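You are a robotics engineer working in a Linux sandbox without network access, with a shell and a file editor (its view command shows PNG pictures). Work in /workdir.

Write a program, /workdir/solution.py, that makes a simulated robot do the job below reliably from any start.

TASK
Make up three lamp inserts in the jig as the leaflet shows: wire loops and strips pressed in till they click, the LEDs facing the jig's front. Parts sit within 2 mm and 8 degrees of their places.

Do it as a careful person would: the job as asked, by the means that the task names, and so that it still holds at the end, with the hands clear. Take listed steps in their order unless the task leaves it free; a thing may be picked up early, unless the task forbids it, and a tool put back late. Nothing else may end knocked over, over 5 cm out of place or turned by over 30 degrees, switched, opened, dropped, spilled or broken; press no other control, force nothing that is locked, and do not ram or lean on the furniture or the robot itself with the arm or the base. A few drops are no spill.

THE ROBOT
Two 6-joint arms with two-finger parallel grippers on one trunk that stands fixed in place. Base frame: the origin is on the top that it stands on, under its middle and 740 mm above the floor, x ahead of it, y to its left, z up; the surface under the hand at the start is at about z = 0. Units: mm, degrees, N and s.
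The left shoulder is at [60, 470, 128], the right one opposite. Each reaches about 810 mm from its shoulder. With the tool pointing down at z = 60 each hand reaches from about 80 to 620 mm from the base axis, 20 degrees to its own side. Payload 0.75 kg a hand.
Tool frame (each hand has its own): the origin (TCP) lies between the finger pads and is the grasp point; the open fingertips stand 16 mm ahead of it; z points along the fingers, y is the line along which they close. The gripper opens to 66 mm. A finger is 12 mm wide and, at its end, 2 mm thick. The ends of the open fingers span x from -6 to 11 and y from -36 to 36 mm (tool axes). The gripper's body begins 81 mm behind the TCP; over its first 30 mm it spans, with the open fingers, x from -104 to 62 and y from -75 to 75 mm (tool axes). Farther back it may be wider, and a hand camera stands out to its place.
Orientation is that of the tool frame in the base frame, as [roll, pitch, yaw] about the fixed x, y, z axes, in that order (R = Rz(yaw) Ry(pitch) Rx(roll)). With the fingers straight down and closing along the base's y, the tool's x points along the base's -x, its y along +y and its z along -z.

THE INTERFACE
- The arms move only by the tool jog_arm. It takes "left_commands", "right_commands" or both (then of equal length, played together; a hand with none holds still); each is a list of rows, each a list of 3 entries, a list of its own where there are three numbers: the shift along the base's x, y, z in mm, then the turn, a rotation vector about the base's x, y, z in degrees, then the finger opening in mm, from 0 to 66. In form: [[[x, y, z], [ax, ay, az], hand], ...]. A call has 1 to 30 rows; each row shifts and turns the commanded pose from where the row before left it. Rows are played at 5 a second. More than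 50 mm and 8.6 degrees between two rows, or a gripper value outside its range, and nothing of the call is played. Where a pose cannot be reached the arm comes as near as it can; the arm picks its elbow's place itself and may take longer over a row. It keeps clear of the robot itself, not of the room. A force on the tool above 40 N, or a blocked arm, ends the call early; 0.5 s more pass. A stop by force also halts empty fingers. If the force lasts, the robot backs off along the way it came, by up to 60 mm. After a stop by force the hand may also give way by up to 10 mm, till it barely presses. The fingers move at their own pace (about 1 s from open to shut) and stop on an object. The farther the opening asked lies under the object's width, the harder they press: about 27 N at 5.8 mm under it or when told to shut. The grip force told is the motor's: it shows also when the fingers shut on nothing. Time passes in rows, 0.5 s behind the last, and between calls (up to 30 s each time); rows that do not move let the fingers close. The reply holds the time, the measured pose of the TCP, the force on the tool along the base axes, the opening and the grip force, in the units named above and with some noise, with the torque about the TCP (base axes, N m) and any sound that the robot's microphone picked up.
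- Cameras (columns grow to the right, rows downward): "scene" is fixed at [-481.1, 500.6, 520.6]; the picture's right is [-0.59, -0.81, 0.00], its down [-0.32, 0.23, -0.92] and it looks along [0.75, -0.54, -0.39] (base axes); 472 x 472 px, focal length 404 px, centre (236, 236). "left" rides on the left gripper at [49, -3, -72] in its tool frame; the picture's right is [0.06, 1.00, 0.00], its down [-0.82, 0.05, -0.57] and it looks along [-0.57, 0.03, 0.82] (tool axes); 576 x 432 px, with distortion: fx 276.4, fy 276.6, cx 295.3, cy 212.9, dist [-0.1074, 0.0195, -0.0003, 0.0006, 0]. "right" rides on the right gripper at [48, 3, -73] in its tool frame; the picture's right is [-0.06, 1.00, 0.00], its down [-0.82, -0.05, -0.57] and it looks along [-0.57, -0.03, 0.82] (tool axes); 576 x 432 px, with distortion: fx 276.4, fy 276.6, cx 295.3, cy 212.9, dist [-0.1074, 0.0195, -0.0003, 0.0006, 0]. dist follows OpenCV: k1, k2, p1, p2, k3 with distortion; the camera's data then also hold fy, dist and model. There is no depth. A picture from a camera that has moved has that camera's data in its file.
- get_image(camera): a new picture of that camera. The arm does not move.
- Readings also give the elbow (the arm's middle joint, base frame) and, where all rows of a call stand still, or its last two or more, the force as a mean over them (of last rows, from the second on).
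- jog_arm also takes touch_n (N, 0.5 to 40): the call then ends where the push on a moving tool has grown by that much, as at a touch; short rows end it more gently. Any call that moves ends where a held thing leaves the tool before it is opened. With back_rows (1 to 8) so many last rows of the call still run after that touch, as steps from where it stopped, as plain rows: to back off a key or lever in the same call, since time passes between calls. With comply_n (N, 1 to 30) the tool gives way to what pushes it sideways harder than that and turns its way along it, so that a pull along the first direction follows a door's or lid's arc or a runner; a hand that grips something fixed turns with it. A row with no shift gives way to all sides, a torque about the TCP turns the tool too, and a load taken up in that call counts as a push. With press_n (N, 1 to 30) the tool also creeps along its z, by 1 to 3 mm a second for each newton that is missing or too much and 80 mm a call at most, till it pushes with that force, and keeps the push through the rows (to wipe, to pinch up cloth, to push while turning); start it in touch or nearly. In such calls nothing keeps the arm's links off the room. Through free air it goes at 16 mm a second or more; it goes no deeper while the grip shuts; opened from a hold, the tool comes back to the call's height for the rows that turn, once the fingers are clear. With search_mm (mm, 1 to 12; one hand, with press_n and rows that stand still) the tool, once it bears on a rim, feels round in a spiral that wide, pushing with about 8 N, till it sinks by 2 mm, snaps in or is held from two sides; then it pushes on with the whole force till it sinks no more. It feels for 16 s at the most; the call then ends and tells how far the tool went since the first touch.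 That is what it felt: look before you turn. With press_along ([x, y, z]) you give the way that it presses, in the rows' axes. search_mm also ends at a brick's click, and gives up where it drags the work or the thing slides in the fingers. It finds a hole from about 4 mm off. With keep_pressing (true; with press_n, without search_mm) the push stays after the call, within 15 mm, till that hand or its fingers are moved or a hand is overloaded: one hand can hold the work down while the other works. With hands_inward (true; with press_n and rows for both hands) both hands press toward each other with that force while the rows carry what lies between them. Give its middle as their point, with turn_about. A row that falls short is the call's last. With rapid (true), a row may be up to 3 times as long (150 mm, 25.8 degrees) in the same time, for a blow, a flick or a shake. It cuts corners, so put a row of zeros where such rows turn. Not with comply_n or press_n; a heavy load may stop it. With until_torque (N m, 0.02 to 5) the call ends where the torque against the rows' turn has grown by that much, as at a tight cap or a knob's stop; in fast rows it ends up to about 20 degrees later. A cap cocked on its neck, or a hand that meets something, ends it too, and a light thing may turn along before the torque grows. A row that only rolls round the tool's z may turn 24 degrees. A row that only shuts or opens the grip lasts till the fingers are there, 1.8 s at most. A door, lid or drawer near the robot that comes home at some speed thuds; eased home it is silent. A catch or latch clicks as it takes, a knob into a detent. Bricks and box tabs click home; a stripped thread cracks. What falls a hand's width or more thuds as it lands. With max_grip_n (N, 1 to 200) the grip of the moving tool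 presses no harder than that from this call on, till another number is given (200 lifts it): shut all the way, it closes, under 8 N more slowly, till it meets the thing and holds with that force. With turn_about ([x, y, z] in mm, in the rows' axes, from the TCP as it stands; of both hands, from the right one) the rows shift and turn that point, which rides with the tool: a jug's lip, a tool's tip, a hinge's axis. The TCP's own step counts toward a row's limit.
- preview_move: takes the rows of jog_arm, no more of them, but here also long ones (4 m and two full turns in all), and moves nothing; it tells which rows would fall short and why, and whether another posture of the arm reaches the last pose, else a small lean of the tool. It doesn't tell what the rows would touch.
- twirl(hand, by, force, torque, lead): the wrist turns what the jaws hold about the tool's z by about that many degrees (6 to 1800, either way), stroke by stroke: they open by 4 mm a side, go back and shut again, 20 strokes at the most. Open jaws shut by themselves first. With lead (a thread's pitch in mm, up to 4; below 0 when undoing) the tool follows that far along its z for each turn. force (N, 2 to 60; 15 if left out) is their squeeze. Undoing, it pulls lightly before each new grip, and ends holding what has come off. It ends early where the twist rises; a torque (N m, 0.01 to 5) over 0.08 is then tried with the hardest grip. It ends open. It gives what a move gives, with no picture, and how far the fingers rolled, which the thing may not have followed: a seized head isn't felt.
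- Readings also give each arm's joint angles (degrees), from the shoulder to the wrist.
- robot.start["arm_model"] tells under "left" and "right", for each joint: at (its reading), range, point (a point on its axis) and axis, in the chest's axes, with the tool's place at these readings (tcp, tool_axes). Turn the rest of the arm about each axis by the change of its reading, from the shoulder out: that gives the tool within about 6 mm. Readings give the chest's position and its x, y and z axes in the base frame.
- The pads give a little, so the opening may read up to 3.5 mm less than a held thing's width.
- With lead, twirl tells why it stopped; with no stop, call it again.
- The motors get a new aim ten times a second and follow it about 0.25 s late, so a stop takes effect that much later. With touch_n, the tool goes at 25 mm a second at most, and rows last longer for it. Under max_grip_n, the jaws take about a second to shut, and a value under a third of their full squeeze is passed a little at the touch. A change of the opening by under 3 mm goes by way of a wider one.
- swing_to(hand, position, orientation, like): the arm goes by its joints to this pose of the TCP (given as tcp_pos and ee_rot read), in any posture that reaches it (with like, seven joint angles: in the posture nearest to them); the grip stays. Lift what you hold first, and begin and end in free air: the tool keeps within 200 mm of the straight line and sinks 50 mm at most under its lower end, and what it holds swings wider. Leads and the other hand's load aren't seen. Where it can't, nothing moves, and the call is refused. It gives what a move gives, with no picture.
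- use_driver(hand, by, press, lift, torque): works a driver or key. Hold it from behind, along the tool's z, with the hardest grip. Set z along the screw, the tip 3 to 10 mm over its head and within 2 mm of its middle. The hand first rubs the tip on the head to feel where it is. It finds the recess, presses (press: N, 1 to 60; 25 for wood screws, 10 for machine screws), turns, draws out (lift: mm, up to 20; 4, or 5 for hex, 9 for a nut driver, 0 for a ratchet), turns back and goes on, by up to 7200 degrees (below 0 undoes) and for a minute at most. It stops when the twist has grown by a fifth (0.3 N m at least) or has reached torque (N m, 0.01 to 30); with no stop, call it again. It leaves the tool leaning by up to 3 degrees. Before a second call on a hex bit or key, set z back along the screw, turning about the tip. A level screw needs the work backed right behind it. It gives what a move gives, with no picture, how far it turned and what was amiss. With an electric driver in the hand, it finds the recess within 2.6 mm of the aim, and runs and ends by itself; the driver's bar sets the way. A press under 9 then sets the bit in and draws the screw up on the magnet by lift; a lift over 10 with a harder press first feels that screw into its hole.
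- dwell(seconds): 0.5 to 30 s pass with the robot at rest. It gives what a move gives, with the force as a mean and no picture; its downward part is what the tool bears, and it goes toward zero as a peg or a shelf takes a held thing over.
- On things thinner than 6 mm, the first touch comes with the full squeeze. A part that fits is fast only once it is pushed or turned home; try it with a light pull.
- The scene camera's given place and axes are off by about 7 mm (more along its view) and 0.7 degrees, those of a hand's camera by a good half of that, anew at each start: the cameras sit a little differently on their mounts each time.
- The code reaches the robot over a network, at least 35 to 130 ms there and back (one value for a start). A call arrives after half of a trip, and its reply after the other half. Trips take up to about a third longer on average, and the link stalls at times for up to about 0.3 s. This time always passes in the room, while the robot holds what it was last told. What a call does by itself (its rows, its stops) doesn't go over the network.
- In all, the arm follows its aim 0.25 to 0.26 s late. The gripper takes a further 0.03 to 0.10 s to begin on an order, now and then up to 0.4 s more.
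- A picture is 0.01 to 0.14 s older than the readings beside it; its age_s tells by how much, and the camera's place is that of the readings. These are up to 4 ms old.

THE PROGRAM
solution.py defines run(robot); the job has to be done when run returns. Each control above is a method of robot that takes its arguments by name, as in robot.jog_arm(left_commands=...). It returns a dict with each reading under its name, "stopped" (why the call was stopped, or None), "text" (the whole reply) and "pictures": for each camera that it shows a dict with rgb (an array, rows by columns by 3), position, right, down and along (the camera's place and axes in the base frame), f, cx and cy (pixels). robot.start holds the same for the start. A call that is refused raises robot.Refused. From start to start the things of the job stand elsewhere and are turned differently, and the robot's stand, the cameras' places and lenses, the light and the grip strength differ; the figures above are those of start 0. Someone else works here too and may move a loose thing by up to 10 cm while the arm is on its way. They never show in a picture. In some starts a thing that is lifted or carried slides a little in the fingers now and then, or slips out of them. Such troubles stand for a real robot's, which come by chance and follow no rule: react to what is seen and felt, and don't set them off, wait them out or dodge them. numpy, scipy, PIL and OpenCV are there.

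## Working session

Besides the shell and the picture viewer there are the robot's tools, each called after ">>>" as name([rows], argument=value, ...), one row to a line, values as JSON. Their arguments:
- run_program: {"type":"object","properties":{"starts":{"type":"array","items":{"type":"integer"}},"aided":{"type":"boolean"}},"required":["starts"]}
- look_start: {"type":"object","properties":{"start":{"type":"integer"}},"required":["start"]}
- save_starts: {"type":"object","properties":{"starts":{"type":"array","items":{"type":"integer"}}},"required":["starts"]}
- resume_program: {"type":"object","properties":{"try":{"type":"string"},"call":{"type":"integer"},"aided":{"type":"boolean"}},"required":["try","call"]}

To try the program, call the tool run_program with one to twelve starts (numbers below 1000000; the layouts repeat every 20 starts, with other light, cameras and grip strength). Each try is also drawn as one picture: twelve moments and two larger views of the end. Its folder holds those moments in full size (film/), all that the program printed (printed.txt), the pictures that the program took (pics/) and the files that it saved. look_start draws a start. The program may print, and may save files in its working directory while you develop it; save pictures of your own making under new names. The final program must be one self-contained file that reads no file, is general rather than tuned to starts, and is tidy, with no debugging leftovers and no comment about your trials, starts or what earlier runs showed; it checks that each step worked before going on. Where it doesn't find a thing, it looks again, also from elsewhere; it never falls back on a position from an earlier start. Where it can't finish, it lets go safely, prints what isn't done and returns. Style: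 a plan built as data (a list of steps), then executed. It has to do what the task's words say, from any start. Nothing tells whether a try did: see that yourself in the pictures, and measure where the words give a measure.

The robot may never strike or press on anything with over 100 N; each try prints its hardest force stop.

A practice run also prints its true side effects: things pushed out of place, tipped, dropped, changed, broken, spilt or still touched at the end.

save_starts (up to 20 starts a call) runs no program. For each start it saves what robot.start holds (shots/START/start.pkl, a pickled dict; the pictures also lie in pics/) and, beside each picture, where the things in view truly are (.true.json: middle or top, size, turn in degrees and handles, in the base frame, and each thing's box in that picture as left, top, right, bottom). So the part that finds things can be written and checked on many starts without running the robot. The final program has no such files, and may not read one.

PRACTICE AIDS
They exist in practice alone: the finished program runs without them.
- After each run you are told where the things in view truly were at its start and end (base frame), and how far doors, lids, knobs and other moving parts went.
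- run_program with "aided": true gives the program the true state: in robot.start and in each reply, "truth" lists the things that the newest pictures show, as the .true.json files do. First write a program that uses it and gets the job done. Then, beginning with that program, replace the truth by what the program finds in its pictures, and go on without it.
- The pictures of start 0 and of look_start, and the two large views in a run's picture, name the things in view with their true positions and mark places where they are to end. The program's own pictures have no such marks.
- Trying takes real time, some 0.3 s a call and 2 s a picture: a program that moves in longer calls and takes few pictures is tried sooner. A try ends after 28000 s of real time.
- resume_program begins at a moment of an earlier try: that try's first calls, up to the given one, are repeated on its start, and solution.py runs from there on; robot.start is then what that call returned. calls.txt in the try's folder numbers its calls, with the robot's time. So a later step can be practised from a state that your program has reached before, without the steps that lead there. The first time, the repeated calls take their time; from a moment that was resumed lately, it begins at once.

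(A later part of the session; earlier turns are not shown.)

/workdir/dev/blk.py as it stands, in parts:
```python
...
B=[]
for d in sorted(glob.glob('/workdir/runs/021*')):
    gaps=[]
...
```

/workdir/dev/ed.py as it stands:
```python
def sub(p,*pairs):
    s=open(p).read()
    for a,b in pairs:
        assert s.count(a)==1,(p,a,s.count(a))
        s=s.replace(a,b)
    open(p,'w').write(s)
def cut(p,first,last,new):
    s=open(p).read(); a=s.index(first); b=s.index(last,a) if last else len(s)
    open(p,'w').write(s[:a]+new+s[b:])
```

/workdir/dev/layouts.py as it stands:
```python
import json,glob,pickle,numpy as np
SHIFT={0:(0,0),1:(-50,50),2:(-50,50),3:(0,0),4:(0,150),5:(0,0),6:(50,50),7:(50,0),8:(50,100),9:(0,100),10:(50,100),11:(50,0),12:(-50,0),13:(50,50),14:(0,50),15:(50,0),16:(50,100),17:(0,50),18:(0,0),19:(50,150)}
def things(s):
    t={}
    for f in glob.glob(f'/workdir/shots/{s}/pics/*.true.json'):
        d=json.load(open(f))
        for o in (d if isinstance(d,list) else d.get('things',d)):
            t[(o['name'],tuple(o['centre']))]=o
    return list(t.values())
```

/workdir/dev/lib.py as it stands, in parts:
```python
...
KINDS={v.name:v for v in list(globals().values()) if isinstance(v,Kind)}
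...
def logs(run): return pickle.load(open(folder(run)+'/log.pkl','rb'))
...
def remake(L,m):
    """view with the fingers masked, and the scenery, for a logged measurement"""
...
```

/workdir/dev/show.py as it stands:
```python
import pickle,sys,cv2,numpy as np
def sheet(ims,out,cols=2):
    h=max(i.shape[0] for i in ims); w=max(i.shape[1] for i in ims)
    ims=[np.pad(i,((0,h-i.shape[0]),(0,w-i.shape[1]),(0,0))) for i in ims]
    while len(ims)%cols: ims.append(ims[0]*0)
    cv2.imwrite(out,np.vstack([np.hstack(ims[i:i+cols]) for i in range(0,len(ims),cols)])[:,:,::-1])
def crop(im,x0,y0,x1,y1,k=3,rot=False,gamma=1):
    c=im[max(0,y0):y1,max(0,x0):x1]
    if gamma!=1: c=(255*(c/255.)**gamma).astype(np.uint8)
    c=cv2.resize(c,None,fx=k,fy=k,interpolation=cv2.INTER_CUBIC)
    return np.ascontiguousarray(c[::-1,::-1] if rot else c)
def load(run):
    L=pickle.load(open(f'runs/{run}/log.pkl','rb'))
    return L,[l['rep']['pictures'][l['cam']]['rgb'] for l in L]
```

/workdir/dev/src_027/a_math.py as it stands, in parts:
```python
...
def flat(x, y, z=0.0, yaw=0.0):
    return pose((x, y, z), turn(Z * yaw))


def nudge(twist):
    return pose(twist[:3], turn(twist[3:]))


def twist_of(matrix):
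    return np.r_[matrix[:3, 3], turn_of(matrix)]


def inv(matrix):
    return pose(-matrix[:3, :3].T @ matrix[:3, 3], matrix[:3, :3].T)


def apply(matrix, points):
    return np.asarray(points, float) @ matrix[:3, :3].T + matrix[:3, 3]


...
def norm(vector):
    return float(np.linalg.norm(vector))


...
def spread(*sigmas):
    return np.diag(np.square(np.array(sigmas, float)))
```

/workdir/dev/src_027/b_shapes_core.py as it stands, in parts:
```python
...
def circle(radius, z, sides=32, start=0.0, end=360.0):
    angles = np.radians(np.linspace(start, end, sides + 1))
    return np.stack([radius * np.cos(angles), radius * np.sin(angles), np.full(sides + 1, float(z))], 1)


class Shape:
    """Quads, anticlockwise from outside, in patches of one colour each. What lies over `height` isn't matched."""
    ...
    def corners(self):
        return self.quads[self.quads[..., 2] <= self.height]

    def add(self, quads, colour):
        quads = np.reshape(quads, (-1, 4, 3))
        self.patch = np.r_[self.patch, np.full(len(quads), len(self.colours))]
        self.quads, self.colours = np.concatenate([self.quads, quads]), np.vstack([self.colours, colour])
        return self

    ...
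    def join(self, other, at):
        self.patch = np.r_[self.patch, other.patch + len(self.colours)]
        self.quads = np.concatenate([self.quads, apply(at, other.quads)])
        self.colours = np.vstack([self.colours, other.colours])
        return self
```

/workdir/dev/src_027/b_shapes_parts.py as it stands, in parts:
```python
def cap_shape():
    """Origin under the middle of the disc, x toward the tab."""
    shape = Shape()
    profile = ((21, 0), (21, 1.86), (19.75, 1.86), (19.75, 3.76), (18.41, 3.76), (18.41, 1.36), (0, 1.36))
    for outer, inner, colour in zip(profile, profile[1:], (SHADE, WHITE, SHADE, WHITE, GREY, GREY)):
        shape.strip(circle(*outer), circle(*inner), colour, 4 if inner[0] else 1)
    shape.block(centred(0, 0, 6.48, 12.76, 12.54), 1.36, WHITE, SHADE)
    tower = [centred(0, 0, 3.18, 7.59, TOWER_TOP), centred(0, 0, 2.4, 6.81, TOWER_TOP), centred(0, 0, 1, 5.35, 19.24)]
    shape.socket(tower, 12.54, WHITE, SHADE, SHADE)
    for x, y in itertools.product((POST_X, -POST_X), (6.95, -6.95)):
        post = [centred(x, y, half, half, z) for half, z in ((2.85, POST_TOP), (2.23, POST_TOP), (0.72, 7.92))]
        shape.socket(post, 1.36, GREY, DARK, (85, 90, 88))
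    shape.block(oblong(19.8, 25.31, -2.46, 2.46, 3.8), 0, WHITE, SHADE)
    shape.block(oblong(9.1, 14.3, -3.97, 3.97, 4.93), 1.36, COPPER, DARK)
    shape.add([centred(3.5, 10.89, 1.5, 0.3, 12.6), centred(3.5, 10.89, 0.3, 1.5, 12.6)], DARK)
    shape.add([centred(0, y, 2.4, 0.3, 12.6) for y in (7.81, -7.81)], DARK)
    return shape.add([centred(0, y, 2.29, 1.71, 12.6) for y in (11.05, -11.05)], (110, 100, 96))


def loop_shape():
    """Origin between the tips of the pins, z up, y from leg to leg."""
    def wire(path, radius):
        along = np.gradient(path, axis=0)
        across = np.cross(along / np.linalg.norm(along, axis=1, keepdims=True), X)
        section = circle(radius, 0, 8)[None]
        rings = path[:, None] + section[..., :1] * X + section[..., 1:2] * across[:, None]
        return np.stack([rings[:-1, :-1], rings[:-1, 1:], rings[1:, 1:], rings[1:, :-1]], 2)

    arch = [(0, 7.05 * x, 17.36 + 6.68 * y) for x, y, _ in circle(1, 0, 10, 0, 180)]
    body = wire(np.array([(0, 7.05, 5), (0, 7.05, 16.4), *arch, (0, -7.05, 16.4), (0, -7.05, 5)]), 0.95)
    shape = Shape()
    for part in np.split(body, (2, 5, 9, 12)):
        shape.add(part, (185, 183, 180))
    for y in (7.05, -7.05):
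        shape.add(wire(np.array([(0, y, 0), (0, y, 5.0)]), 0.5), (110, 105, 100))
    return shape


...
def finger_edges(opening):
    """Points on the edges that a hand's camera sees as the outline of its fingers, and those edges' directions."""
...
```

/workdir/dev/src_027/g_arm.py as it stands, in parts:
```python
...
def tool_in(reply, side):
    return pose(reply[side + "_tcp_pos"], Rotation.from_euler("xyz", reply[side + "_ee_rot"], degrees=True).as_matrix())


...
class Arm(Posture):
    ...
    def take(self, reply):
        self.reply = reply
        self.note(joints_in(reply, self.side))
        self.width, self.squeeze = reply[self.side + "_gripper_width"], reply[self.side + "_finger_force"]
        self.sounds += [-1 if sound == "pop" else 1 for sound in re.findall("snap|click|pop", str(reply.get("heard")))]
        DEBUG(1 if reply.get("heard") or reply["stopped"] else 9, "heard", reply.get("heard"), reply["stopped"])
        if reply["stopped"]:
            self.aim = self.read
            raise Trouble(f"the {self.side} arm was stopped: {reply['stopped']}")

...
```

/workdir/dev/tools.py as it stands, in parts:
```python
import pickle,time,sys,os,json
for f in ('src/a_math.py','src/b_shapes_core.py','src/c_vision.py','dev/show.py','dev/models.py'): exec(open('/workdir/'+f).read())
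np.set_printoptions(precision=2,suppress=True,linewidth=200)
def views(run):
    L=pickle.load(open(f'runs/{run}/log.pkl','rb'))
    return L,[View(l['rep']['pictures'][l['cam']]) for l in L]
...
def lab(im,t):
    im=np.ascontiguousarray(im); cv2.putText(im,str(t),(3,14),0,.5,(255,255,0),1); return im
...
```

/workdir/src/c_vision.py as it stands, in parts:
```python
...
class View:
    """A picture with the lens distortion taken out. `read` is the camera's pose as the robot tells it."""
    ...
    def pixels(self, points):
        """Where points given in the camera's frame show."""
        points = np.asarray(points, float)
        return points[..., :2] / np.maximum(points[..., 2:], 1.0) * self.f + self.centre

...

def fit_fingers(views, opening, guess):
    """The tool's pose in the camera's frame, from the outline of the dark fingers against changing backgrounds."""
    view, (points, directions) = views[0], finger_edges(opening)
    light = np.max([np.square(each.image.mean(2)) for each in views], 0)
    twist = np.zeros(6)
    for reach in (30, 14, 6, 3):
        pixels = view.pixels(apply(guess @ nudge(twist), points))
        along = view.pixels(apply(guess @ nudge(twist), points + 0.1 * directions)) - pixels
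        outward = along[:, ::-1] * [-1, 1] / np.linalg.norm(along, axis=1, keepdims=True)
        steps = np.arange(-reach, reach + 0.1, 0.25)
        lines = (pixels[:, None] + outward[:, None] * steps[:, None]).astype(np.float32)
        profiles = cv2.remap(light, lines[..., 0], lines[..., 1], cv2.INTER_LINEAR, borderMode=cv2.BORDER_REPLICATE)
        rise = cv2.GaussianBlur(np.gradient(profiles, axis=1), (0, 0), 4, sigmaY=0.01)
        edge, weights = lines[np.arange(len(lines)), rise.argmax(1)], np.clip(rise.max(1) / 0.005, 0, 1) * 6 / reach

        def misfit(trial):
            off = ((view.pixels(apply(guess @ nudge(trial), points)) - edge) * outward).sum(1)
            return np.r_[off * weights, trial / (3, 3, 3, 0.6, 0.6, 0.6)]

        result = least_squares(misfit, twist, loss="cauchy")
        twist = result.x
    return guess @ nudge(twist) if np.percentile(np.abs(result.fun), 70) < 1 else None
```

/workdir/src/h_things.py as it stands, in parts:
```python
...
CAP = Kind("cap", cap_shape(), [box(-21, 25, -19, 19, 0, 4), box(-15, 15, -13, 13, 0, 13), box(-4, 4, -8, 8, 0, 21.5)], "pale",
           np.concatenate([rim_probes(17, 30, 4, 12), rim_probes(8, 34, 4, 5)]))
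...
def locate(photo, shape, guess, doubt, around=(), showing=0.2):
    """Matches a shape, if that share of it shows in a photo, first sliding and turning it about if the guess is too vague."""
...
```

```bash
cd /workdir && cat > /tmp/e.py <<'E'
exec(open('/workdir/dev/ed.py').read())
cut('src/b_shapes_parts.py',"    shape = Shape()\n    for part in np.split","    for y in (7.05, -7.05):","    shape = Shape().add(body, (185, 183, 180))\n")
E
python3 /tmp/e.py; cat > /tmp/a.py <<'E'
exec(open('/workdir/dev/lib.py').read())
from collections import defaultdict
R=defaultdict(list); t0=time.time()
for run in sys.argv[1:]:
    L,M=logs(run)
    for m in M:
        if m[1] not in ('loop','strip','cap'): continue
        v,ar=remake(L,m); K=KINDS[m[1]]
        if m[1]=='cap' and any(k=='loop' and norm((a-m[2])[:3,3])<20 for k,a in m[9]): continue
        f=locate(v,K.shape,m[2],m[6],ar,0.08)
        held=m[8]<27 and m[2][2,3]<150
        mid=K.shape.corners.mean(0); d=norm(v.pixels(apply(f.at,mid))-v.pixels(apply(m[3],mid)))*m[2][2,3]/v.f
        R[m[1],bool(m[8]<3 and m[2][2,3]<150)].append((m[4],f.score,d))
        if d>1.2 and m[1]!='loop' or f.score<m[4]-0.1: print(run,m[0],m[1],f'{m[4]:.2f} {f.score:.2f} d {d:.1f}',twist_of(inv(m[2])@m[3]),twist_of(inv(m[2])@f.at))
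for k,v in R.items():
    v=np.array(v); print(k,len(v),v.mean(0),(v[:,2]>1).mean())
print(time.time()-t0)
E
(OMP_NUM_THREADS=1 python3 /tmp/a.py 027_start20 027_start25 027_start27 > /tmp/o1 & OMP_NUM_THREADS=1 python3 /tmp/a.py 027_start32 027_start33 027_start35 > /tmp/o2; wait); cat /tmp/o1 /tmp/o2
```

```text
027_start20 232 strip 0.87 0.90 d 4.6 [ 0.3  -7.69  4.63 -1.83 -0.77  0.3 ] [ 0.12 -1.68 -0.44  0.8  -0.74  1.11]
027_start20 241 strip 0.50 0.36 d 0.2 [-1.53  8.03  4.95  1.11  0.33 -0.  ] [-2.01  7.64  4.73  1.22  0.32 -0.08]
027_start20 245 strip 0.54 0.39 d 0.8 [ 1.21  1.4   2.22  0.16 -0.4   0.68] [-0.66  0.39  1.01  0.14 -0.32  0.7 ]
027_start20 260 strip 0.82 0.83 d 2.0 [ 0.01 -0.31 -0.15  0.06 -0.68 -5.32] [ 1.36 -1.9   2.13 -0.36 -1.05 -4.67]
027_start20 272 strip 0.57 0.39 d 0.2 [ 2.4   6.7   0.04  1.05 -0.31 -0.03] [ 2.79  6.87  0.2   1.16 -0.54 -0.2 ]
027_start20 273 strip 0.78 0.76 d 2.2 [-0.21  1.86  2.16  0.49 -0.09 -0.13] [-0.2   0.63 -0.16  0.76 -0.07 -0.21]
027_start20 276 strip 0.68 0.54 d 0.1 [ 1.91  1.04  0.24  0.25 -0.25  0.21] [ 1.48  0.79  0.06  0.21 -0.33  0.01]
027_start20 277 strip 0.85 0.87 d 1.7 [-0.09 -1.44 -0.99  0.49 -0.28 -0.11] [-0.11  0.02  0.73  0.28 -0.27 -0.14]
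027_start20 289 strip 0.73 0.73 d 1.3 [-0.36  0.1  -1.51  1.22 -0.01 -0.56] [-0.36  0.22 -0.34  0.71 -0.02 -0.53]
027_start20 305 strip 0.72 0.77 d 3.2 [ 0.34  2.43  2.31  0.15 -0.57 -0.16] [ 0.4  -0.86 -0.61 -0.72 -0.58 -0.1 ]
027_start20 310 strip 0.79 0.80 d 1.9 [-0.02  0.62 -2.11  0.95 -0.23 -0.09] [-0.03 -0.19 -0.19  0.17 -0.23 -0.09]
027_start20 325 strip 0.77 0.77 d 1.2 [-0.23  0.47  1.38 -2.24  0.01  1.05] [-0.26  0.05  0.33 -1.69 -0.06  1.07]
027_start25 232 strip 0.46 0.33 d 0.1 [-1.45  8.39  1.02  1.48  0.37  0.66] [-1.69  8.26  0.96  1.57  0.47  0.6 ]
027_start25 261 strip 0.53 0.33 d 0.3 [ 1.56  6.17 -0.82  0.04  0.06 -0.6 ] [ 0.74  5.58 -1.15  0.03  0.03 -0.47]
027_start25 293 strip 0.77 0.45 d 0.1 [ 4.8   4.77  3.61  0.32 -0.47 -0.08] [ 4.76  4.71  3.66  0.42 -0.63 -0.33]
027_start27 214 loop 0.72 0.42 d 0.2 [-5.37 -7.95 -9.8   0.41 -1.28  1.9 ] [ -5.66  -8.73 -10.18  -2.71  -0.94   1.35]
027_start27 219 loop 0.59 0.37 d 0.8 [-0.37 -0.68 -0.56  0.12 -0.03  0.11] [-0.38 -0.85  0.25 -0.77 -0.05 -0.1 ]
027_start27 233 loop 0.41 0.28 d 0.3 [ 0.08 -1.32 -0.6   0.01  0.15 -0.13] [ 0.11 -1.21 -0.9   0.52  0.2  -0.21]
027_start27 238 loop 0.54 0.36 d 2.9 [-0.37 -2.43 -0.47 -5.35  0.34 -0.16] [-0.78 -0.5   1.79 -1.96  0.14  0.22]
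027_start27 251 loop 0.60 0.33 d 1.2 [ 0.26 -0.51 -1.75 -0.8   0.16  0.21] [ 0.78 -0.62 -2.58  0.23  0.16 -0.21]
027_start27 255 loop 0.56 0.42 d 4.2 [-0.18 -1.52  0.43 -2.84  0.23 -0.61] [-0.99  0.42  3.62 -0.3  -0.02 -0.35]
027_start27 266 loop 0.40 0.28 d 2.4 [ 0.37 -0.92 -1.46  1.51 -0.09  0.12] [ 0.39 -3.78 -1.9  -0.39 -0.05  0.04]
027_start27 271 loop 0.31 0.05 d 8.3 [-0.89  6.26  5.7   0.05  0.53 -0.86] [ 3.19  6.35 -1.33  2.48 -0.57 -0.57]
027_start27 277 loop 0.54 0.25 d 0.7 [ 0.27 -0.05 -0.68 -0.44  0.01  0.01] [ 0.18  0.05 -0.07 -0.61 -0.02  0.01]
027_start27 342 strip 0.82 0.81 d 1.9 [-0.29  3.28 -0.76 -1.77 -1.12  0.61] [-0.04 -2.21  2.13 -2.2  -1.18  0.09]
027_start27 357 strip 0.50 0.33 d 0.0 [ 0.6  -0.68  0.86 -0.67  0.08  0.57] [ 0.69 -0.63  0.81 -0.55 -0.1   0.15]
027_start27 387 strip 0.56 0.56 d 14.0 [ 3.13  7.57 -2.89  1.53 -0.5   0.25] [-2.95  2.59  9.91  0.6   0.34  0.54]
027_start27 391 strip 0.64 0.45 d 0.2 [ 2.14  1.46  1.82 -0.08 -0.08  0.39] [ 1.46  1.21  1.45 -0.09 -0.09  0.08]
027_start27 415 strip 0.83 0.87 d 4.7 [ 0.54 -2.2   3.71 -0.6  -0.85  2.24] [ 0.5   1.39 -2.02 -0.89 -0.88  1.45]
027_start27 425 strip 0.64 0.65 d 1.2 [-0.3   0.13  1.51  0.06  0.14 -0.13] [-0.31 -0.68  0.4  -0.03  0.15 -0.06]
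027_start27 428 strip 0.60 0.39 d 0.7 [ 2.96  1.82  2.23 -0.33 -0.03  0.29] [ 1.02  1.35  1.14 -0.34  0.05  0.25]
('cap', False) 45 [0.73 0.73 0.01] 0.0
('loop', False) 64 [0.85 0.81 0.44] 0.078125
('loop', True) 48 [0.75 0.78 1.  ] 0.2916666666666667
('cap', True) 9 [0.74 0.74 0.01] 0.0
('strip', False) 63 [0.69 0.66 0.71] 0.14285714285714285
('strip', True) 18 [0.78 0.78 0.81] 0.3333333333333333
37.682228326797485
027_start32 189 loop 0.50 0.09 d 30.0 [-8.92 -9.11 -3.33 -1.09  0.68  1.36] [13.94 11.24 -0.11  1.87 -0.91 -2.03]
027_start32 193 loop 0.59 0.15 d 0.4 [-1.05  0.08  4.98  0.33  0.28  0.06] [-0.84  0.02  4.67 -0.33  0.13 -0.01]
027_start32 304 strip 0.70 0.42 d 0.3 [ 5.1   3.72  0.65 -0.45 -0.65  1.53] [ 4.32  2.98  0.29 -0.31 -0.63  1.26]
027_start32 336 strip 0.56 0.34 d 0.5 [ 4.63  7.38  1.39  0.99 -0.67  0.48] [ 3.22  6.07  0.91  1.16 -0.46  0.36]
027_start32 340 strip 0.55 0.42 d 0.6 [ 1.23  1.37  1.25 -0.4   0.16  1.16] [ 0.01  0.61  0.44 -0.43  0.11  1.29]
027_start32 367 strip 0.77 0.59 d 0.5 [ 0.97  5.86  3.64  1.46 -0.9   1.17] [ 1.4   6.22  3.96  2.07 -1.01  0.18]
027_start32 372 strip 0.74 0.41 d 0.3 [ 2.83  2.48  3.53 -0.18 -0.47  1.29] [ 1.51  1.71  2.64 -0.24 -0.39  0.6 ]
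027_start33 41 cap 0.10 0.12 d 8.1 [ 18.93  -5.09  -3.39  -0.43  -4.32 -11.49] [ 19.76 -12.39  -0.48   1.24  -1.41 -18.72]
027_start33 266 strip 0.44 0.33 d 0.4 [ 1.69  5.34 -0.15  0.14 -0.18 -0.  ] [ 0.42  4.07 -0.69  0.68 -0.55 -0.28]
027_start33 270 strip 0.47 0.31 d 0.4 [ 2.36  1.18  1.65 -0.1  -0.52  0.29] [ 1.23  0.46  0.92 -0.13 -0.56  0.11]
027_start33 302 strip 0.62 0.35 d 0.8 [ 4.2   6.47  1.58  1.32 -0.71  0.63] [ 1.28  3.98  0.31  1.54 -0.37  0.22]
027_start33 306 strip 0.70 0.43 d 0.7 [ 3.22  2.59  2.22 -0.17 -0.47  0.34] [ 1.14  1.28  0.95 -0.35 -0.35  0.02]
027_start33 332 strip 0.74 0.48 d 0.3 [ 4.45  2.23  2.83  0.79 -1.22  0.95] [ 3.62  1.57  2.61  1.1  -0.88  0.27]
027_start33 337 strip 0.59 0.37 d 0.4 [ 0.49  1.78  0.07  0.24 -0.29  0.22] [ 1.32  2.42  0.69  0.73 -0.39 -0.02]
027_start35 167 loop 0.90 0.77 d 0.3 [ 0.16 -0.04 -0.17  0.34 -3.43  0.35] [-0.25 -0.05 -0.07 -0.9  -2.51 -1.67]
027_start35 246 strip 0.77 0.76 d 1.9 [ 0.45  0.68 -0.31  0.76 -0.73 -3.19] [ 2.15 -1.33  2.01 -0.06 -1.47 -2.61]
027_start35 258 strip 0.60 0.46 d 0.3 [ 0.01  6.48  1.77  0.43 -0.26  1.16] [ 0.89  7.35  2.11  0.48 -0.24  0.14]
027_start35 288 strip 0.64 0.42 d 0.8 [ 4.16  6.3   2.2   2.2  -0.92  1.05] [ 1.81  4.07  1.13  2.44 -0.5   0.11]
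027_start35 293 strip 0.55 0.39 d 0.1 [ 1.8   2.22  1.75 -0.18 -0.23  0.91] [ 1.76  2.19  1.8  -0.19 -0.2   0.67]
027_start35 310 strip 0.82 0.83 d 4.7 [ 1.03 -0.94  3.49 -0.61 -0.19  1.14] [ 1.    1.17 -1.78 -0.41 -0.19  0.54]
027_start35 312 strip 0.87 0.88 d 3.5 [ 0.59  1.44 -2.39 -0.12  0.11  0.66] [ 0.67 -1.01  1.68 -0.53  0.11  0.46]
027_start35 321 strip 0.66 0.54 d 0.6 [ 2.    2.9   2.36  2.07 -0.67  0.75] [ 3.14  4.26  3.03  2.83 -0.59  0.43]
027_start35 325 strip 0.61 0.37 d 0.2 [ 2.06  2.82  1.36 -0.19 -0.31  0.74] [ 2.44  3.06  1.68 -0.12 -0.37  0.31]
('cap', False) 51 [0.71 0.71 0.18] 0.0196078431372549
('loop', False) 57 [0.88 0.84 0.67] 0.017543859649122806
('loop', True) 42 [0.71 0.73 1.03] 0.2857142857142857
('cap', True) 11 [0.72 0.72 0.  ] 0.0
('strip', False) 63 [0.71 0.66 0.45] 0.07936507936507936
('strip', True) 18 [0.79 0.79 0.42] 0.1111111111111111
38.34127640724182
```

```bash
cd /workdir && cp dev/src_027/b_shapes_parts.py src/ && cat > /tmp/a.py <<'E'
exec(open('/workdir/dev/lib.py').read())
for run in sorted(glob.glob('runs/027*')):
    L,M=logs(run[5:]); out=[]
    for m in M:
        if m[1]!='cap' or m[0]>(130 if '24' in run[-2:] else 100) or not m[5]: continue
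        if any(k=='ring' and norm((a-m[2])[:3,3])<25 for k,a in m[9]) and m[8]>27: continue
        v,ar=remake(L,m)
        d=spread(.5,.5,.5,.5,.5,3)
        a=locate(v,CAP.shape,m[3],d,ar,.08); b=locate(v,CAP.shape,m[3]@flat(0,0,0,180),d,ar,.08)
        held=m[8]<27 and m[8] and not (19<m[8]<24)
        out.append(f'{m[0]}{"h" if held else ""}:{a.score:.2f}/{b.score:.2f}')
    print(run[-2:],' '.join(out))
E
OMP_NUM_THREADS=1 python3 /tmp/a.py
```

```text
20 18:0.71/0.68 20:0.69/0.66 25h:0.66/0.61 29h:0.70/0.65 38h:0.79/0.74 40:0.82/0.75 43:0.78/0.70 49h:0.81/0.68 52h:0.86/0.76 59h:0.79/0.73 62:0.71/0.62 65:0.70/0.64 74h:0.52/0.38 77h:0.70/0.59 95h:0.74/0.68 100h:0.72/0.66
23 
24 18:0.71/0.77 20:0.64/0.71 28h:0.56/0.66 31h:0.60/0.71 39h:0.57/0.69 42h:0.60/0.72 57h:0.60/0.71 61:0.65/0.66 62h:0.57/0.64 66h:0.62/0.74 73h:0.65/0.75 77h:0.59/0.71 85h:0.59/0.73 90h:0.61/0.71 101h:0.60/0.72 105:0.47/0.48 106h:0.56/0.67 112h:0.61/0.74 121h:0.58/0.70 125h:0.59/0.71
25 18:0.79/0.75 20:0.75/0.72 25h:0.72/0.67 28h:0.76/0.70 37h:0.74/0.71 39:0.75/0.71 41:0.70/0.66 47h:0.69/0.65 50h:0.76/0.70 60h:0.73/0.69 63:0.77/0.72 65:0.72/0.66 72h:0.77/0.63 75h:0.80/0.68 88h:0.75/0.67 98h:0.76/0.68
27 18:0.67/0.62 20:0.65/0.60 29h:0.62/0.57 35h:0.66/0.57 43h:0.76/0.70 46:0.73/0.68 48:0.70/0.64 53h:0.73/0.60 56h:0.77/0.66 70h:0.71/0.61 72:0.78/0.72 74:0.73/0.67 79h:0.76/0.68 82h:0.80/0.70
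28 18:0.72/0.64 20:0.67/0.59 31h:0.72/0.61 34h:0.77/0.64 42h:0.70/0.62 44:0.70/0.68 46:0.67/0.63 51h:0.61/0.57 54h:0.68/0.64 63h:0.67/0.63 65:0.68/0.66 67:0.67/0.67 72h:0.41/0.37 77h:0.54/0.49
29 18:0.79/0.74 20:0.74/0.66 25h:0.80/0.65 28h:0.82/0.71 37h:0.81/0.70 41h:0.83/0.71 55h:0.74/0.66 57:0.75/0.66 62:0.73/0.64 67:0.75/0.65 72:0.77/0.68 77:0.75/0.65 82:0.74/0.64 87:0.76/0.67 92:0.77/0.68 97:0.76/0.68
30 18:0.81/0.75 20:0.79/0.69 29h:0.78/0.66 32h:0.84/0.75 40h:0.75/0.66 43:0.78/0.74 45:0.74/0.69 50h:0.68/0.65 53h:0.77/0.75 64h:0.76/0.72 66:0.81/0.77 68:0.75/0.70 74h:0.77/0.68 77h:0.80/0.70 96h:0.61/0.59 99h:0.68/0.60
31 
32 18:0.70/0.67 20:0.67/0.64 25h:0.60/0.56 29h:0.65/0.59 36h:0.72/0.67 41h:0.66/0.61 50h:0.76/0.70 52:0.73/0.68 54:0.71/0.66 60h:0.72/0.66 63h:0.75/0.69 74h:0.69/0.59 76:0.78/0.73 78:0.76/0.70 84h:0.80/0.71 87h:0.80/0.70 97h:0.76/0.71
33 18:0.74/0.69 20:0.71/0.68 25h:0.68/0.61 29h:0.78/0.73 39h:0.76/0.74 46:0.78/0.74 48:0.71/0.65 58h:0.82/0.68 61h:0.86/0.75 70h:0.79/0.69 72:0.83/0.78 74:0.79/0.74 80h:0.81/0.74 83h:0.83/0.76
35 18:0.68/0.65 20:0.64/0.63 28h:0.58/0.53 31h:0.65/0.61 45h:0.70/0.66 47:0.76/0.70 49:0.72/0.66 56h:0.75/0.62 59h:0.77/0.66 67h:0.73/0.64 69:0.78/0.70 71:0.73/0.65 79h:0.77/0.72 82h:0.84/0.76
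```

```bash
cd /workdir && cat runs/027_start31/notes.txt | grep -v "heard None" | head; cat > /tmp/f.py <<'E'
exec(open('/workdir/dev/lib.py').read())
L,M=logs('027_start31')
ims=[lab(r['pictures']['right']['rgb'].copy(),c) for c,(n,k,r) in L.items() if n=='get_image' and k['camera']=='right']
sheet(ims,'view/a.png',3)
E
python3 /tmp/f.py
```

```text
[0] == 0 find the jig, the racks and the leaflet wall 0
[16] TROUBLE the right camera doesn't show its fingers
[16] == 0 find the jig, the racks and the leaflet wall 39
[32] TROUBLE the right camera doesn't show its fingers
```

View /workdir/view/a.png

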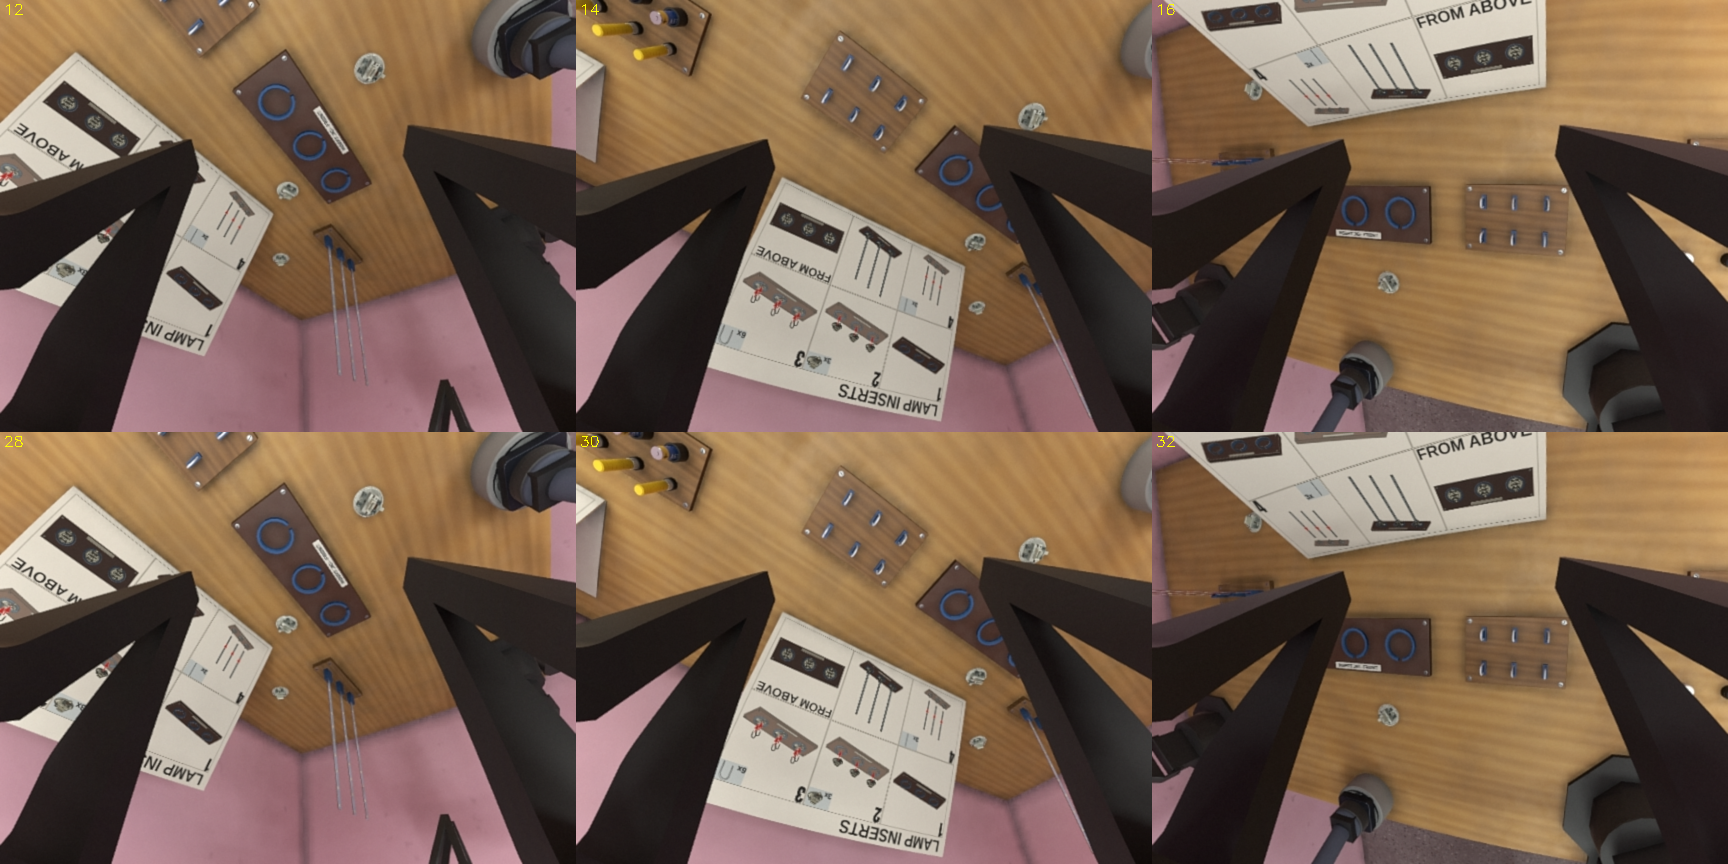

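```bash
cd /workdir && cat > /tmp/f.py <<'E'
exec(open('/workdir/dev/lib.py').read())
import inspect
src=open('src/c_vision.py').read(); src=src[src.index('def fit_fingers'):].replace("    return guess @ nudge(twist) if np.percentile(np.abs(result.fun), 70) < 1 else None","    return twist,result.fun,edge,view.pixels(apply(guess @ nudge(twist), points)),light")
exec(src)
ims=[]
for run in sorted(glob.glob('runs/027*')+glob.glob('runs/021*')):
    L,M=logs(run[5:])
    for side in ('left','right'):
        vs=[View(r['pictures'][side]) for c,(n,k,r) in L.items() if n=='get_image' and k['camera']==side and c<=16]
        if not vs: continue
        st=L[0][2]; mount=inv(tool_in(st,side))@View(st['pictures'][side]).read
        w=[r[side+'_gripper_width'] for c,(n,k,r) in L.items() if n=='jog_arm' and c<16][-1]
        tw,fun,edge,pix,light=fit_fingers(vs,w,inv(mount))
        print(run[5:],side,w,tw,np.percentile(np.abs(fun),[50,70,90]), 'cam',twist_of(inv(mount)@inv(inv(mount)@nudge(tw))))
        if run[-2:]=='31' and side=='right':
            im=cv2.resize((np.clip(light,0,1)**.7*255).astype(np.uint8),None,fx=2,fy=2); im=cv2.cvtColor(im,8)
            for p,q in zip(edge,pix): cv2.circle(im,tuple((p*2+.5).astype(int)),2,(255,0,0),-1); cv2.circle(im,tuple((q*2+.5).astype(int)),2,(0,255,0),1)
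            ims.append(im)
sheet(ims,'view/a.png',1)
E
python3 /tmp/f.py
```

```text
021_start1 left 66.0 [ 4.15 -3.05 -0.68  0.05 -0.48  0.18] [0.31 0.47 0.81] cam [ 2.56  3.86  3.09  0.48  0.17 -0.1 ]
021_start1 right 66.0 [-3.27 -2.8   2.68  0.03  0.03 -0.26] [0.07 0.47 0.52] cam [ 2.8  -1.3  -4.16 -0.02 -0.12  0.23]
021_start14 left 66.0 [ 4.15 -3.05 -0.68  0.05 -0.48  0.18] [0.31 0.47 0.81] cam [ 2.56  3.86  3.09  0.48  0.17 -0.1 ]
021_start14 right 66.0 [-3.27 -2.8   2.68  0.03  0.03 -0.26] [0.07 0.47 0.52] cam [ 2.8  -1.3  -4.16 -0.02 -0.12  0.23]
021_start2 left 66.0 [-0.87 -2.68  0.98  0.23  0.1  -0.05] [0.13 0.46 0.59] cam [ 2.48 -0.18 -1.22 -0.11  0.15  0.17]
021_start2 right 66.0 [ 0.24 -1.89  5.94 -0.32  0.16  0.1 ] [0.05 0.45 0.53] cam [ 2.26  3.23 -4.79 -0.18 -0.2  -0.26]
021_start3 left 66.0 [-0.65  1.41  0.54  0.64 -0.24  0.35] [0.07 0.47 0.5 ] cam [-2.51  0.01 -0.83  0.2   0.74  0.09]
021_start3 right 66.0 [-0.64  0.01  3.11  0.01 -0.24  0.02] [0.04 0.44 0.54] cam [-0.07  1.64 -2.89  0.24  0.01 -0.02]
021_start4 left 65.9 [-0.11  4.04 -0.29  0.07  0.02  0.44] [0.05 0.11 0.53] cam [-4.47 -0.48  0.06 -0.03  0.31 -0.32]
021_start4 right 65.9 [-3.43 -2.2  -0.48  0.09  0.31 -0.26] [0.1  0.39 0.59] cam [ 2.09 -3.64 -1.65 -0.3  -0.06  0.27]
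021_start5 left 65.9 [-0.53 -2.83 -0.19  0.49  0.18  0.29] [0.12 0.46 0.6 ] cam [ 2.   -0.72 -0.09 -0.21  0.56  0.04]
021_start5 right 65.9 [-2.9  -0.84  0.01 -0.66  0.11 -0.29] [0.04 0.46 0.53] cam [ 1.75 -2.64 -1.68 -0.15 -0.7  -0.13]
021_start6 left 66.0 [-2.5  -3.55  2.95  0.29 -0.31  0.38] [0.32 0.48 0.62] cam [ 2.94  0.29 -3.73  0.29  0.47 -0.13]
021_start6 right 66.0 [-2.55  1.27  5.87 -0.43 -0.08 -0.08] [0.05 0.46 0.52] cam [-0.74  1.45 -6.23  0.06 -0.4  -0.19]
021_start7 left 66.0 [ 7.61  0.56 -9.47  0.53  0.13  0.03] [0.35 0.49 0.68] cam [-1.64  0.53 12.09 -0.16  0.44  0.27]
021_start7 right 66.0 [-0.88 -0.64  2.51 -0.18  0.19 -0.12] [0.06 0.47 0.53] cam [ 0.91  0.38 -2.59 -0.2  -0.2   0.  ]
027_start20 left 66.0 [-0.63 -3.05 -6.52  0.2   0.02  0.3 ] [0.42 0.49 1.  ] cam [ 2.61 -4.17  5.06 -0.04  0.34 -0.13]
027_start20 right 66.0 [-0.53  1.8   1.11 -0.31 -0.39  0.06] [0.07 0.16 0.56] cam [-1.45  0.87 -1.13  0.37 -0.24 -0.24]
027_start24 left 65.9 [ 4.32  4.33 -2.5   0.6   0.23 -0.04] [0.04 0.49 0.53] cam [-5.28  1.46  4.39 -0.27  0.46  0.37]
027_start24 right 65.9 [ 4.23  1.64 -1.19  0.1   0.31 -0.05] [0.11 0.46 0.54] cam [-1.51  2.41  3.43 -0.3   0.07  0.11]
027_start25 left 65.9 [ 0.84 -0.57  3.14  0.64  0.02  0.19] [0.1  0.41 0.59] cam [-0.49  2.42 -2.07 -0.06  0.63  0.21]
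027_start25 right 65.9 [ 6.03  2.92  0.93 -0.37  0.13 -0.28] [0.18 0.38 0.64] cam [-1.89  5.38  2.76 -0.15 -0.45  0.02]
027_start27 left 66.0 [ 3.18 -1.77 -3.81  0.1  -0.17  0.44] [0.03 0.47 0.53] cam [ 1.1   0.72  5.01  0.17  0.34 -0.3 ]
027_start27 right 66.0 [ 3.95 -2.24 -3.28 -0.05 -0.08  0.19] [0.14 0.48 0.55] cam [ 2.39  1.32  4.88  0.08  0.06 -0.19]
027_start28 left 66.0 [-4.15 -4.52  0.53  0.38  0.03  0.15] [0.04 0.45 0.54] cam [ 4.13 -2.93 -2.69 -0.05  0.4   0.1 ]
027_start28 right 66.0 [-0.04  0.26  4.28  0.13  0.51 -0.  ] [0.03 0.05 0.52] cam [-0.47  1.65 -3.56 -0.5   0.13  0.09]
027_start29 left 66.0 [-0.59 -1.23 -3.33  0.34 -0.11  0.34] [0.09 0.43 0.55] cam [ 0.56 -2.21  2.42  0.09  0.48 -0.07]
027_start29 right 66.0 [-3.04  1.48  3.57 -0.48 -0.06 -0.18] [0.11 0.39 0.51] cam [-0.87 -0.31 -4.62  0.03 -0.5  -0.13]
027_start30 left 66.0 [-1.01  0.91  5.36  0.68  0.16  0.41] [0.42 0.52 0.92] cam [-2.12  1.88 -5.   -0.2   0.78  0.05]
027_start30 right 66.0 [ 0.85  2.77 -5.66 -0.08 -0.15 -0.17] [0.03 0.47 0.51] cam [-2.47 -2.21  5.21  0.15 -0.17  0.09]
027_start31 left 66.0 [ 4.15 -2.33 -3.85  0.34  0.07  0.53] [0.14 0.49 0.62] cam [ 1.27  1.15  5.59 -0.09  0.58 -0.24]
027_start31 right 66.0 [ 5.88 -0.19 -4.15 -3.22  9.68  5.85] [0.26 0.58 2.8 ] cam [ -1.55 -11.45   7.34  -9.86   1.22  -6.31]
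027_start32 left 66.0 [-6.73 -1.76 -2.77  0.37 -0.2   0.46] [0.07 0.4  0.51] cam [ 1.25 -6.73 -1.58  0.17  0.58 -0.16]
027_start32 right 66.0 [ 3.05  3.51 -7.46  0.02 -0.23 -0.22] [0.08 0.47 0.56] cam [-3.15 -1.33  7.97  0.23 -0.12  0.19]
027_start33 left 66.1 [ 1.14 -1.63 -3.46  0.29  0.17  0.49] [0.37 0.48 0.6 ] cam [ 0.82 -1.25  3.53 -0.19  0.51 -0.24]
027_start33 right 66.1 [ 0.88 -2.04  3.7  -0.15 -0.24 -0.12] [0.03 0.46 0.51] cam [ 2.4   3.1  -2.57  0.23 -0.2   0.  ]
027_start35 left 65.9 [ 4.22 -1.05 -3.87  0.28  0.09  0.02] [0.06 0.48 0.52] cam [ 0.43  1.11  5.62 -0.11  0.24  0.14]
027_start35 right 65.9 [-3.11 -1.78  0.43 -0.37 -0.2  -0.09] [0.04 0.45 0.54] cam [ 2.16 -2.11 -2.17  0.17 -0.36 -0.14]
```

View /workdir/view/a.png

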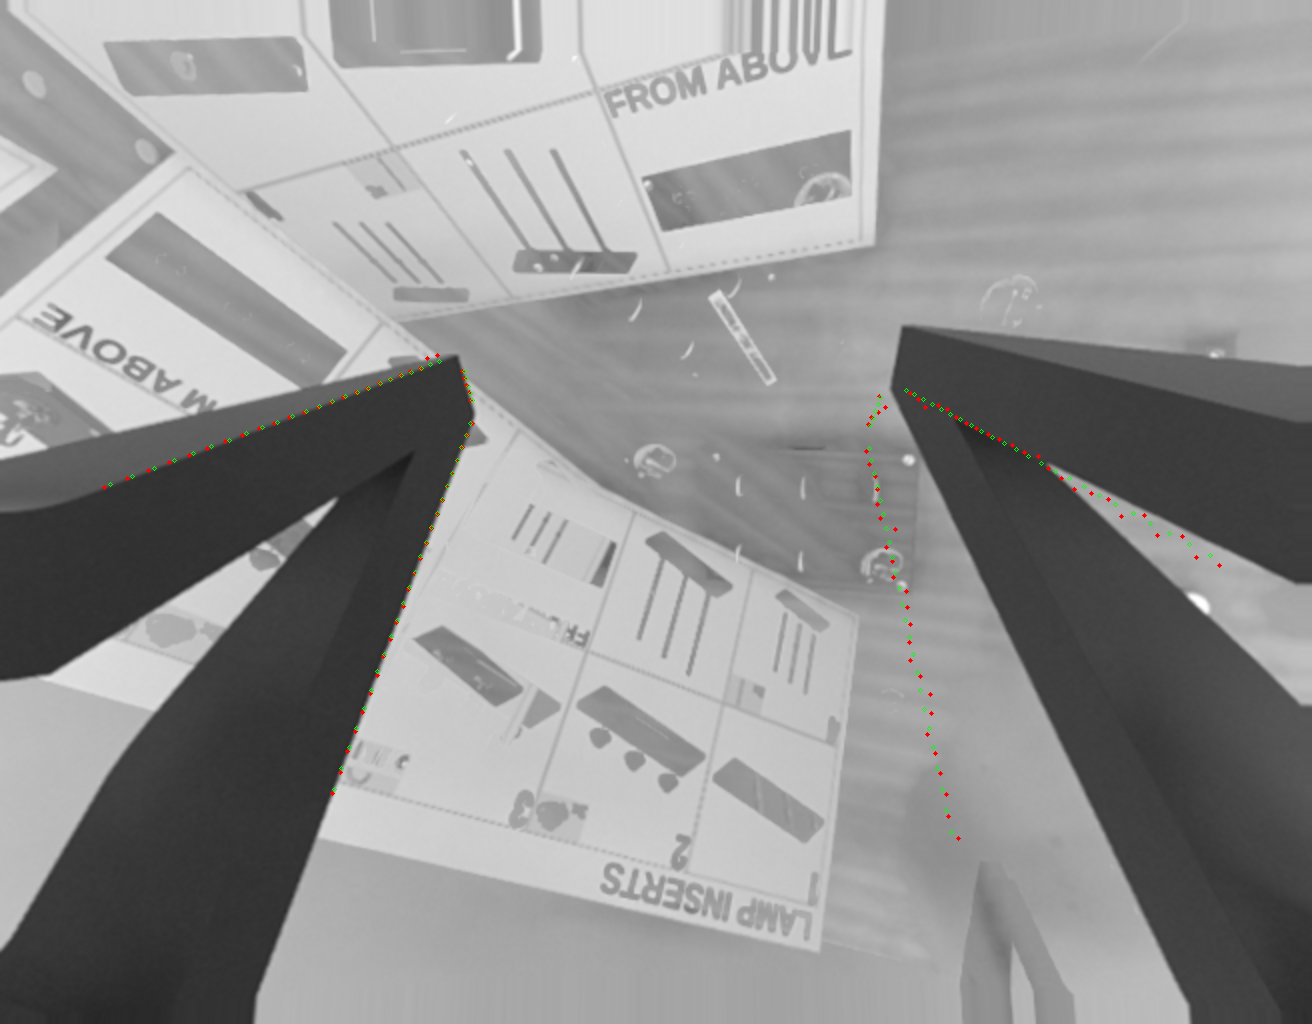

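```bash
cd /workdir && cat > /tmp/e.py <<'E'
exec(open('/workdir/dev/ed.py').read())
cut('src/c_vision.py',"def fit_fingers",None,'''def fit_fingers(views, opening, guess):
    """The tool's pose in the camera's frame, from the outline of the dark fingers against changing backgrounds."""
    view, (points, directions) = views[0], finger_edges(opening)
    light = np.max([np.square(each.image.mean(2)) for each in views], 0)
    along = view.pixels(apply(guess, points + 0.1 * directions)) - view.pixels(apply(guess, points))
    outward = along[:, ::-1] * [-1, 1] / np.linalg.norm(along, axis=1, keepdims=True)

    def sample(pixels):
        return cv2.remap(light, pixels.astype(np.float32), None, cv2.INTER_LINEAR, borderMode=cv2.BORDER_REPLICATE)

    shifts = np.array(list(itertools.product(np.arange(-18, 19, 1.5), repeat=3)))
    pixels = view.pixels(apply(guess, points + shifts[:, None]))
    contrast = np.minimum(sample(pixels + 5 * outward) - sample(pixels - 5 * outward), 0.15)
    twist = np.r_[shifts[contrast.sum(1).argmax()], 0, 0, 0]
    for reach in (10, 6, 3):
        steps = np.arange(-reach, reach + 0.1, 0.25)
        lines = view.pixels(apply(guess @ nudge(twist), points))[:, None] + outward[:, None] * steps[:, None]
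        rise = cv2.GaussianBlur(np.gradient(sample(lines), axis=1), (0, 0), 4, sigmaY=0.01)
        edge, weights = lines[np.arange(len(lines)), rise.argmax(1)], np.clip(rise.max(1) / 0.005, 0, 1)

        def off(trial):
            return ((view.pixels(apply(guess @ nudge(trial), points)) - edge) * outward).sum(1)

        twist = least_squares(lambda trial: np.r_[off(trial) * weights * 6 / reach, trial / (4, 4, 4, 0.6, 0.6, 0.6)],
                              twist, loss="cauchy").x
    return guess @ nudge(twist) if np.mean((np.abs(off(twist)) < 1) & (weights > 0.5)) > 0.7 else None
''')
E
python3 /tmp/e.py; sed -i "s/^src=open.*/src=open('src\/c_vision.py').read(); src=src[src.index('def fit_fingers'):src.index('    return guess @ nudge(twist) if')]+'    return twist,np.r_[np.mean((np.abs(off(twist)) < 1) \& (weights > 0.5))],edge,view.pixels(apply(guess @ nudge(twist), points)),light'/; s/np.percentile(np.abs(fun),\[50,70,90\]), 'cam'.*/fun)/" /tmp/f.py; python3 /tmp/f.py
```

```text
021_start1 left 66.0 [ 4.15 -3.06 -0.68  0.04 -0.49  0.17] [0.98]
021_start1 right 66.0 [-3.27 -2.8   2.66  0.02  0.02 -0.26] [1.]
021_start14 left 66.0 [ 4.15 -3.06 -0.68  0.04 -0.49  0.17] [0.98]
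021_start14 right 66.0 [-3.27 -2.8   2.66  0.02  0.02 -0.26] [1.]
021_start2 left 66.0 [-0.87 -2.68  0.99  0.22  0.1  -0.06] [0.99]
021_start2 right 66.0 [ 0.25 -1.9   5.92 -0.33  0.16  0.1 ] [0.99]
021_start3 left 66.0 [-0.65  1.42  0.53  0.64 -0.23  0.35] [1.]
021_start3 right 66.0 [-0.64  0.01  3.12  0.   -0.26  0.02] [0.98]
021_start4 left 65.9 [-0.1   4.04 -0.31  0.07  0.03  0.43] [0.99]
021_start4 right 65.9 [-3.43 -2.2  -0.48  0.09  0.32 -0.26] [0.99]
021_start5 left 65.9 [-0.52 -2.83 -0.22  0.49  0.18  0.29] [0.99]
021_start5 right 65.9 [-2.91 -0.84  0.02 -0.65  0.1  -0.3 ] [1.]
021_start6 left 66.0 [-2.49 -3.55  2.96  0.3  -0.29  0.38] [0.99]
021_start6 right 66.0 [-2.55  1.27  5.87 -0.43 -0.08 -0.08] [1.]
021_start7 left 66.0 [ 7.62  0.55 -9.51  0.52  0.13  0.02] [0.99]
021_start7 right 66.0 [-0.88 -0.65  2.49 -0.2   0.21 -0.13] [0.97]
027_start20 left 66.0 [-0.62 -3.05 -6.53  0.21  0.02  0.31] [0.98]
027_start20 right 66.0 [-0.53  1.8   1.1  -0.29 -0.4   0.07] [0.99]
027_start24 left 65.9 [ 4.32  4.34 -2.5   0.6   0.23 -0.04] [0.99]
027_start24 right 65.9 [ 4.22  1.65 -1.17  0.11  0.31 -0.04] [0.99]
027_start25 left 65.9 [ 0.84 -0.56  3.13  0.64  0.02  0.2 ] [0.98]
027_start25 right 65.9 [ 6.02  2.93  0.93 -0.37  0.1  -0.28] [0.99]
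027_start27 left 66.0 [ 3.17 -1.77 -3.82  0.09 -0.18  0.44] [0.99]
027_start27 right 66.0 [ 3.94 -2.24 -3.28 -0.06 -0.08  0.18] [0.97]
027_start28 left 66.0 [-4.15 -4.51  0.53  0.4   0.01  0.16] [0.99]
027_start28 right 66.0 [-0.05  0.26  4.29  0.14  0.51  0.01] [0.99]
027_start29 left 66.0 [-0.59 -1.24 -3.32  0.32 -0.11  0.33] [1.]
027_start29 right 66.0 [-3.04  1.49  3.58 -0.5  -0.06 -0.18] [1.]
027_start30 left 66.0 [-1.01  0.92  5.32  0.64  0.17  0.39] [1.]
027_start30 right 66.0 [ 0.85  2.77 -5.65 -0.08 -0.16 -0.17] [1.]
027_start31 left 66.0 [ 4.14 -2.34 -3.84  0.33  0.05  0.52] [0.99]
027_start31 right 66.0 [13.47  2.32 -6.79 -0.44  0.5  -0.35] [0.99]
027_start32 left 66.0 [-6.73 -1.77 -2.76  0.38 -0.2   0.47] [1.]
027_start32 right 66.0 [ 3.04  3.51 -7.46  0.02 -0.24 -0.22] [0.98]
027_start33 left 66.1 [ 1.15 -1.62 -3.47  0.29  0.19  0.49] [0.99]
027_start33 right 66.1 [ 0.88 -2.04  3.71 -0.15 -0.24 -0.11] [1.]
027_start35 left 65.9 [ 4.22 -1.05 -3.87  0.28  0.09  0.02] [0.98]
027_start35 right 65.9 [-3.1  -1.78  0.43 -0.38 -0.17 -0.09] [0.98]
```

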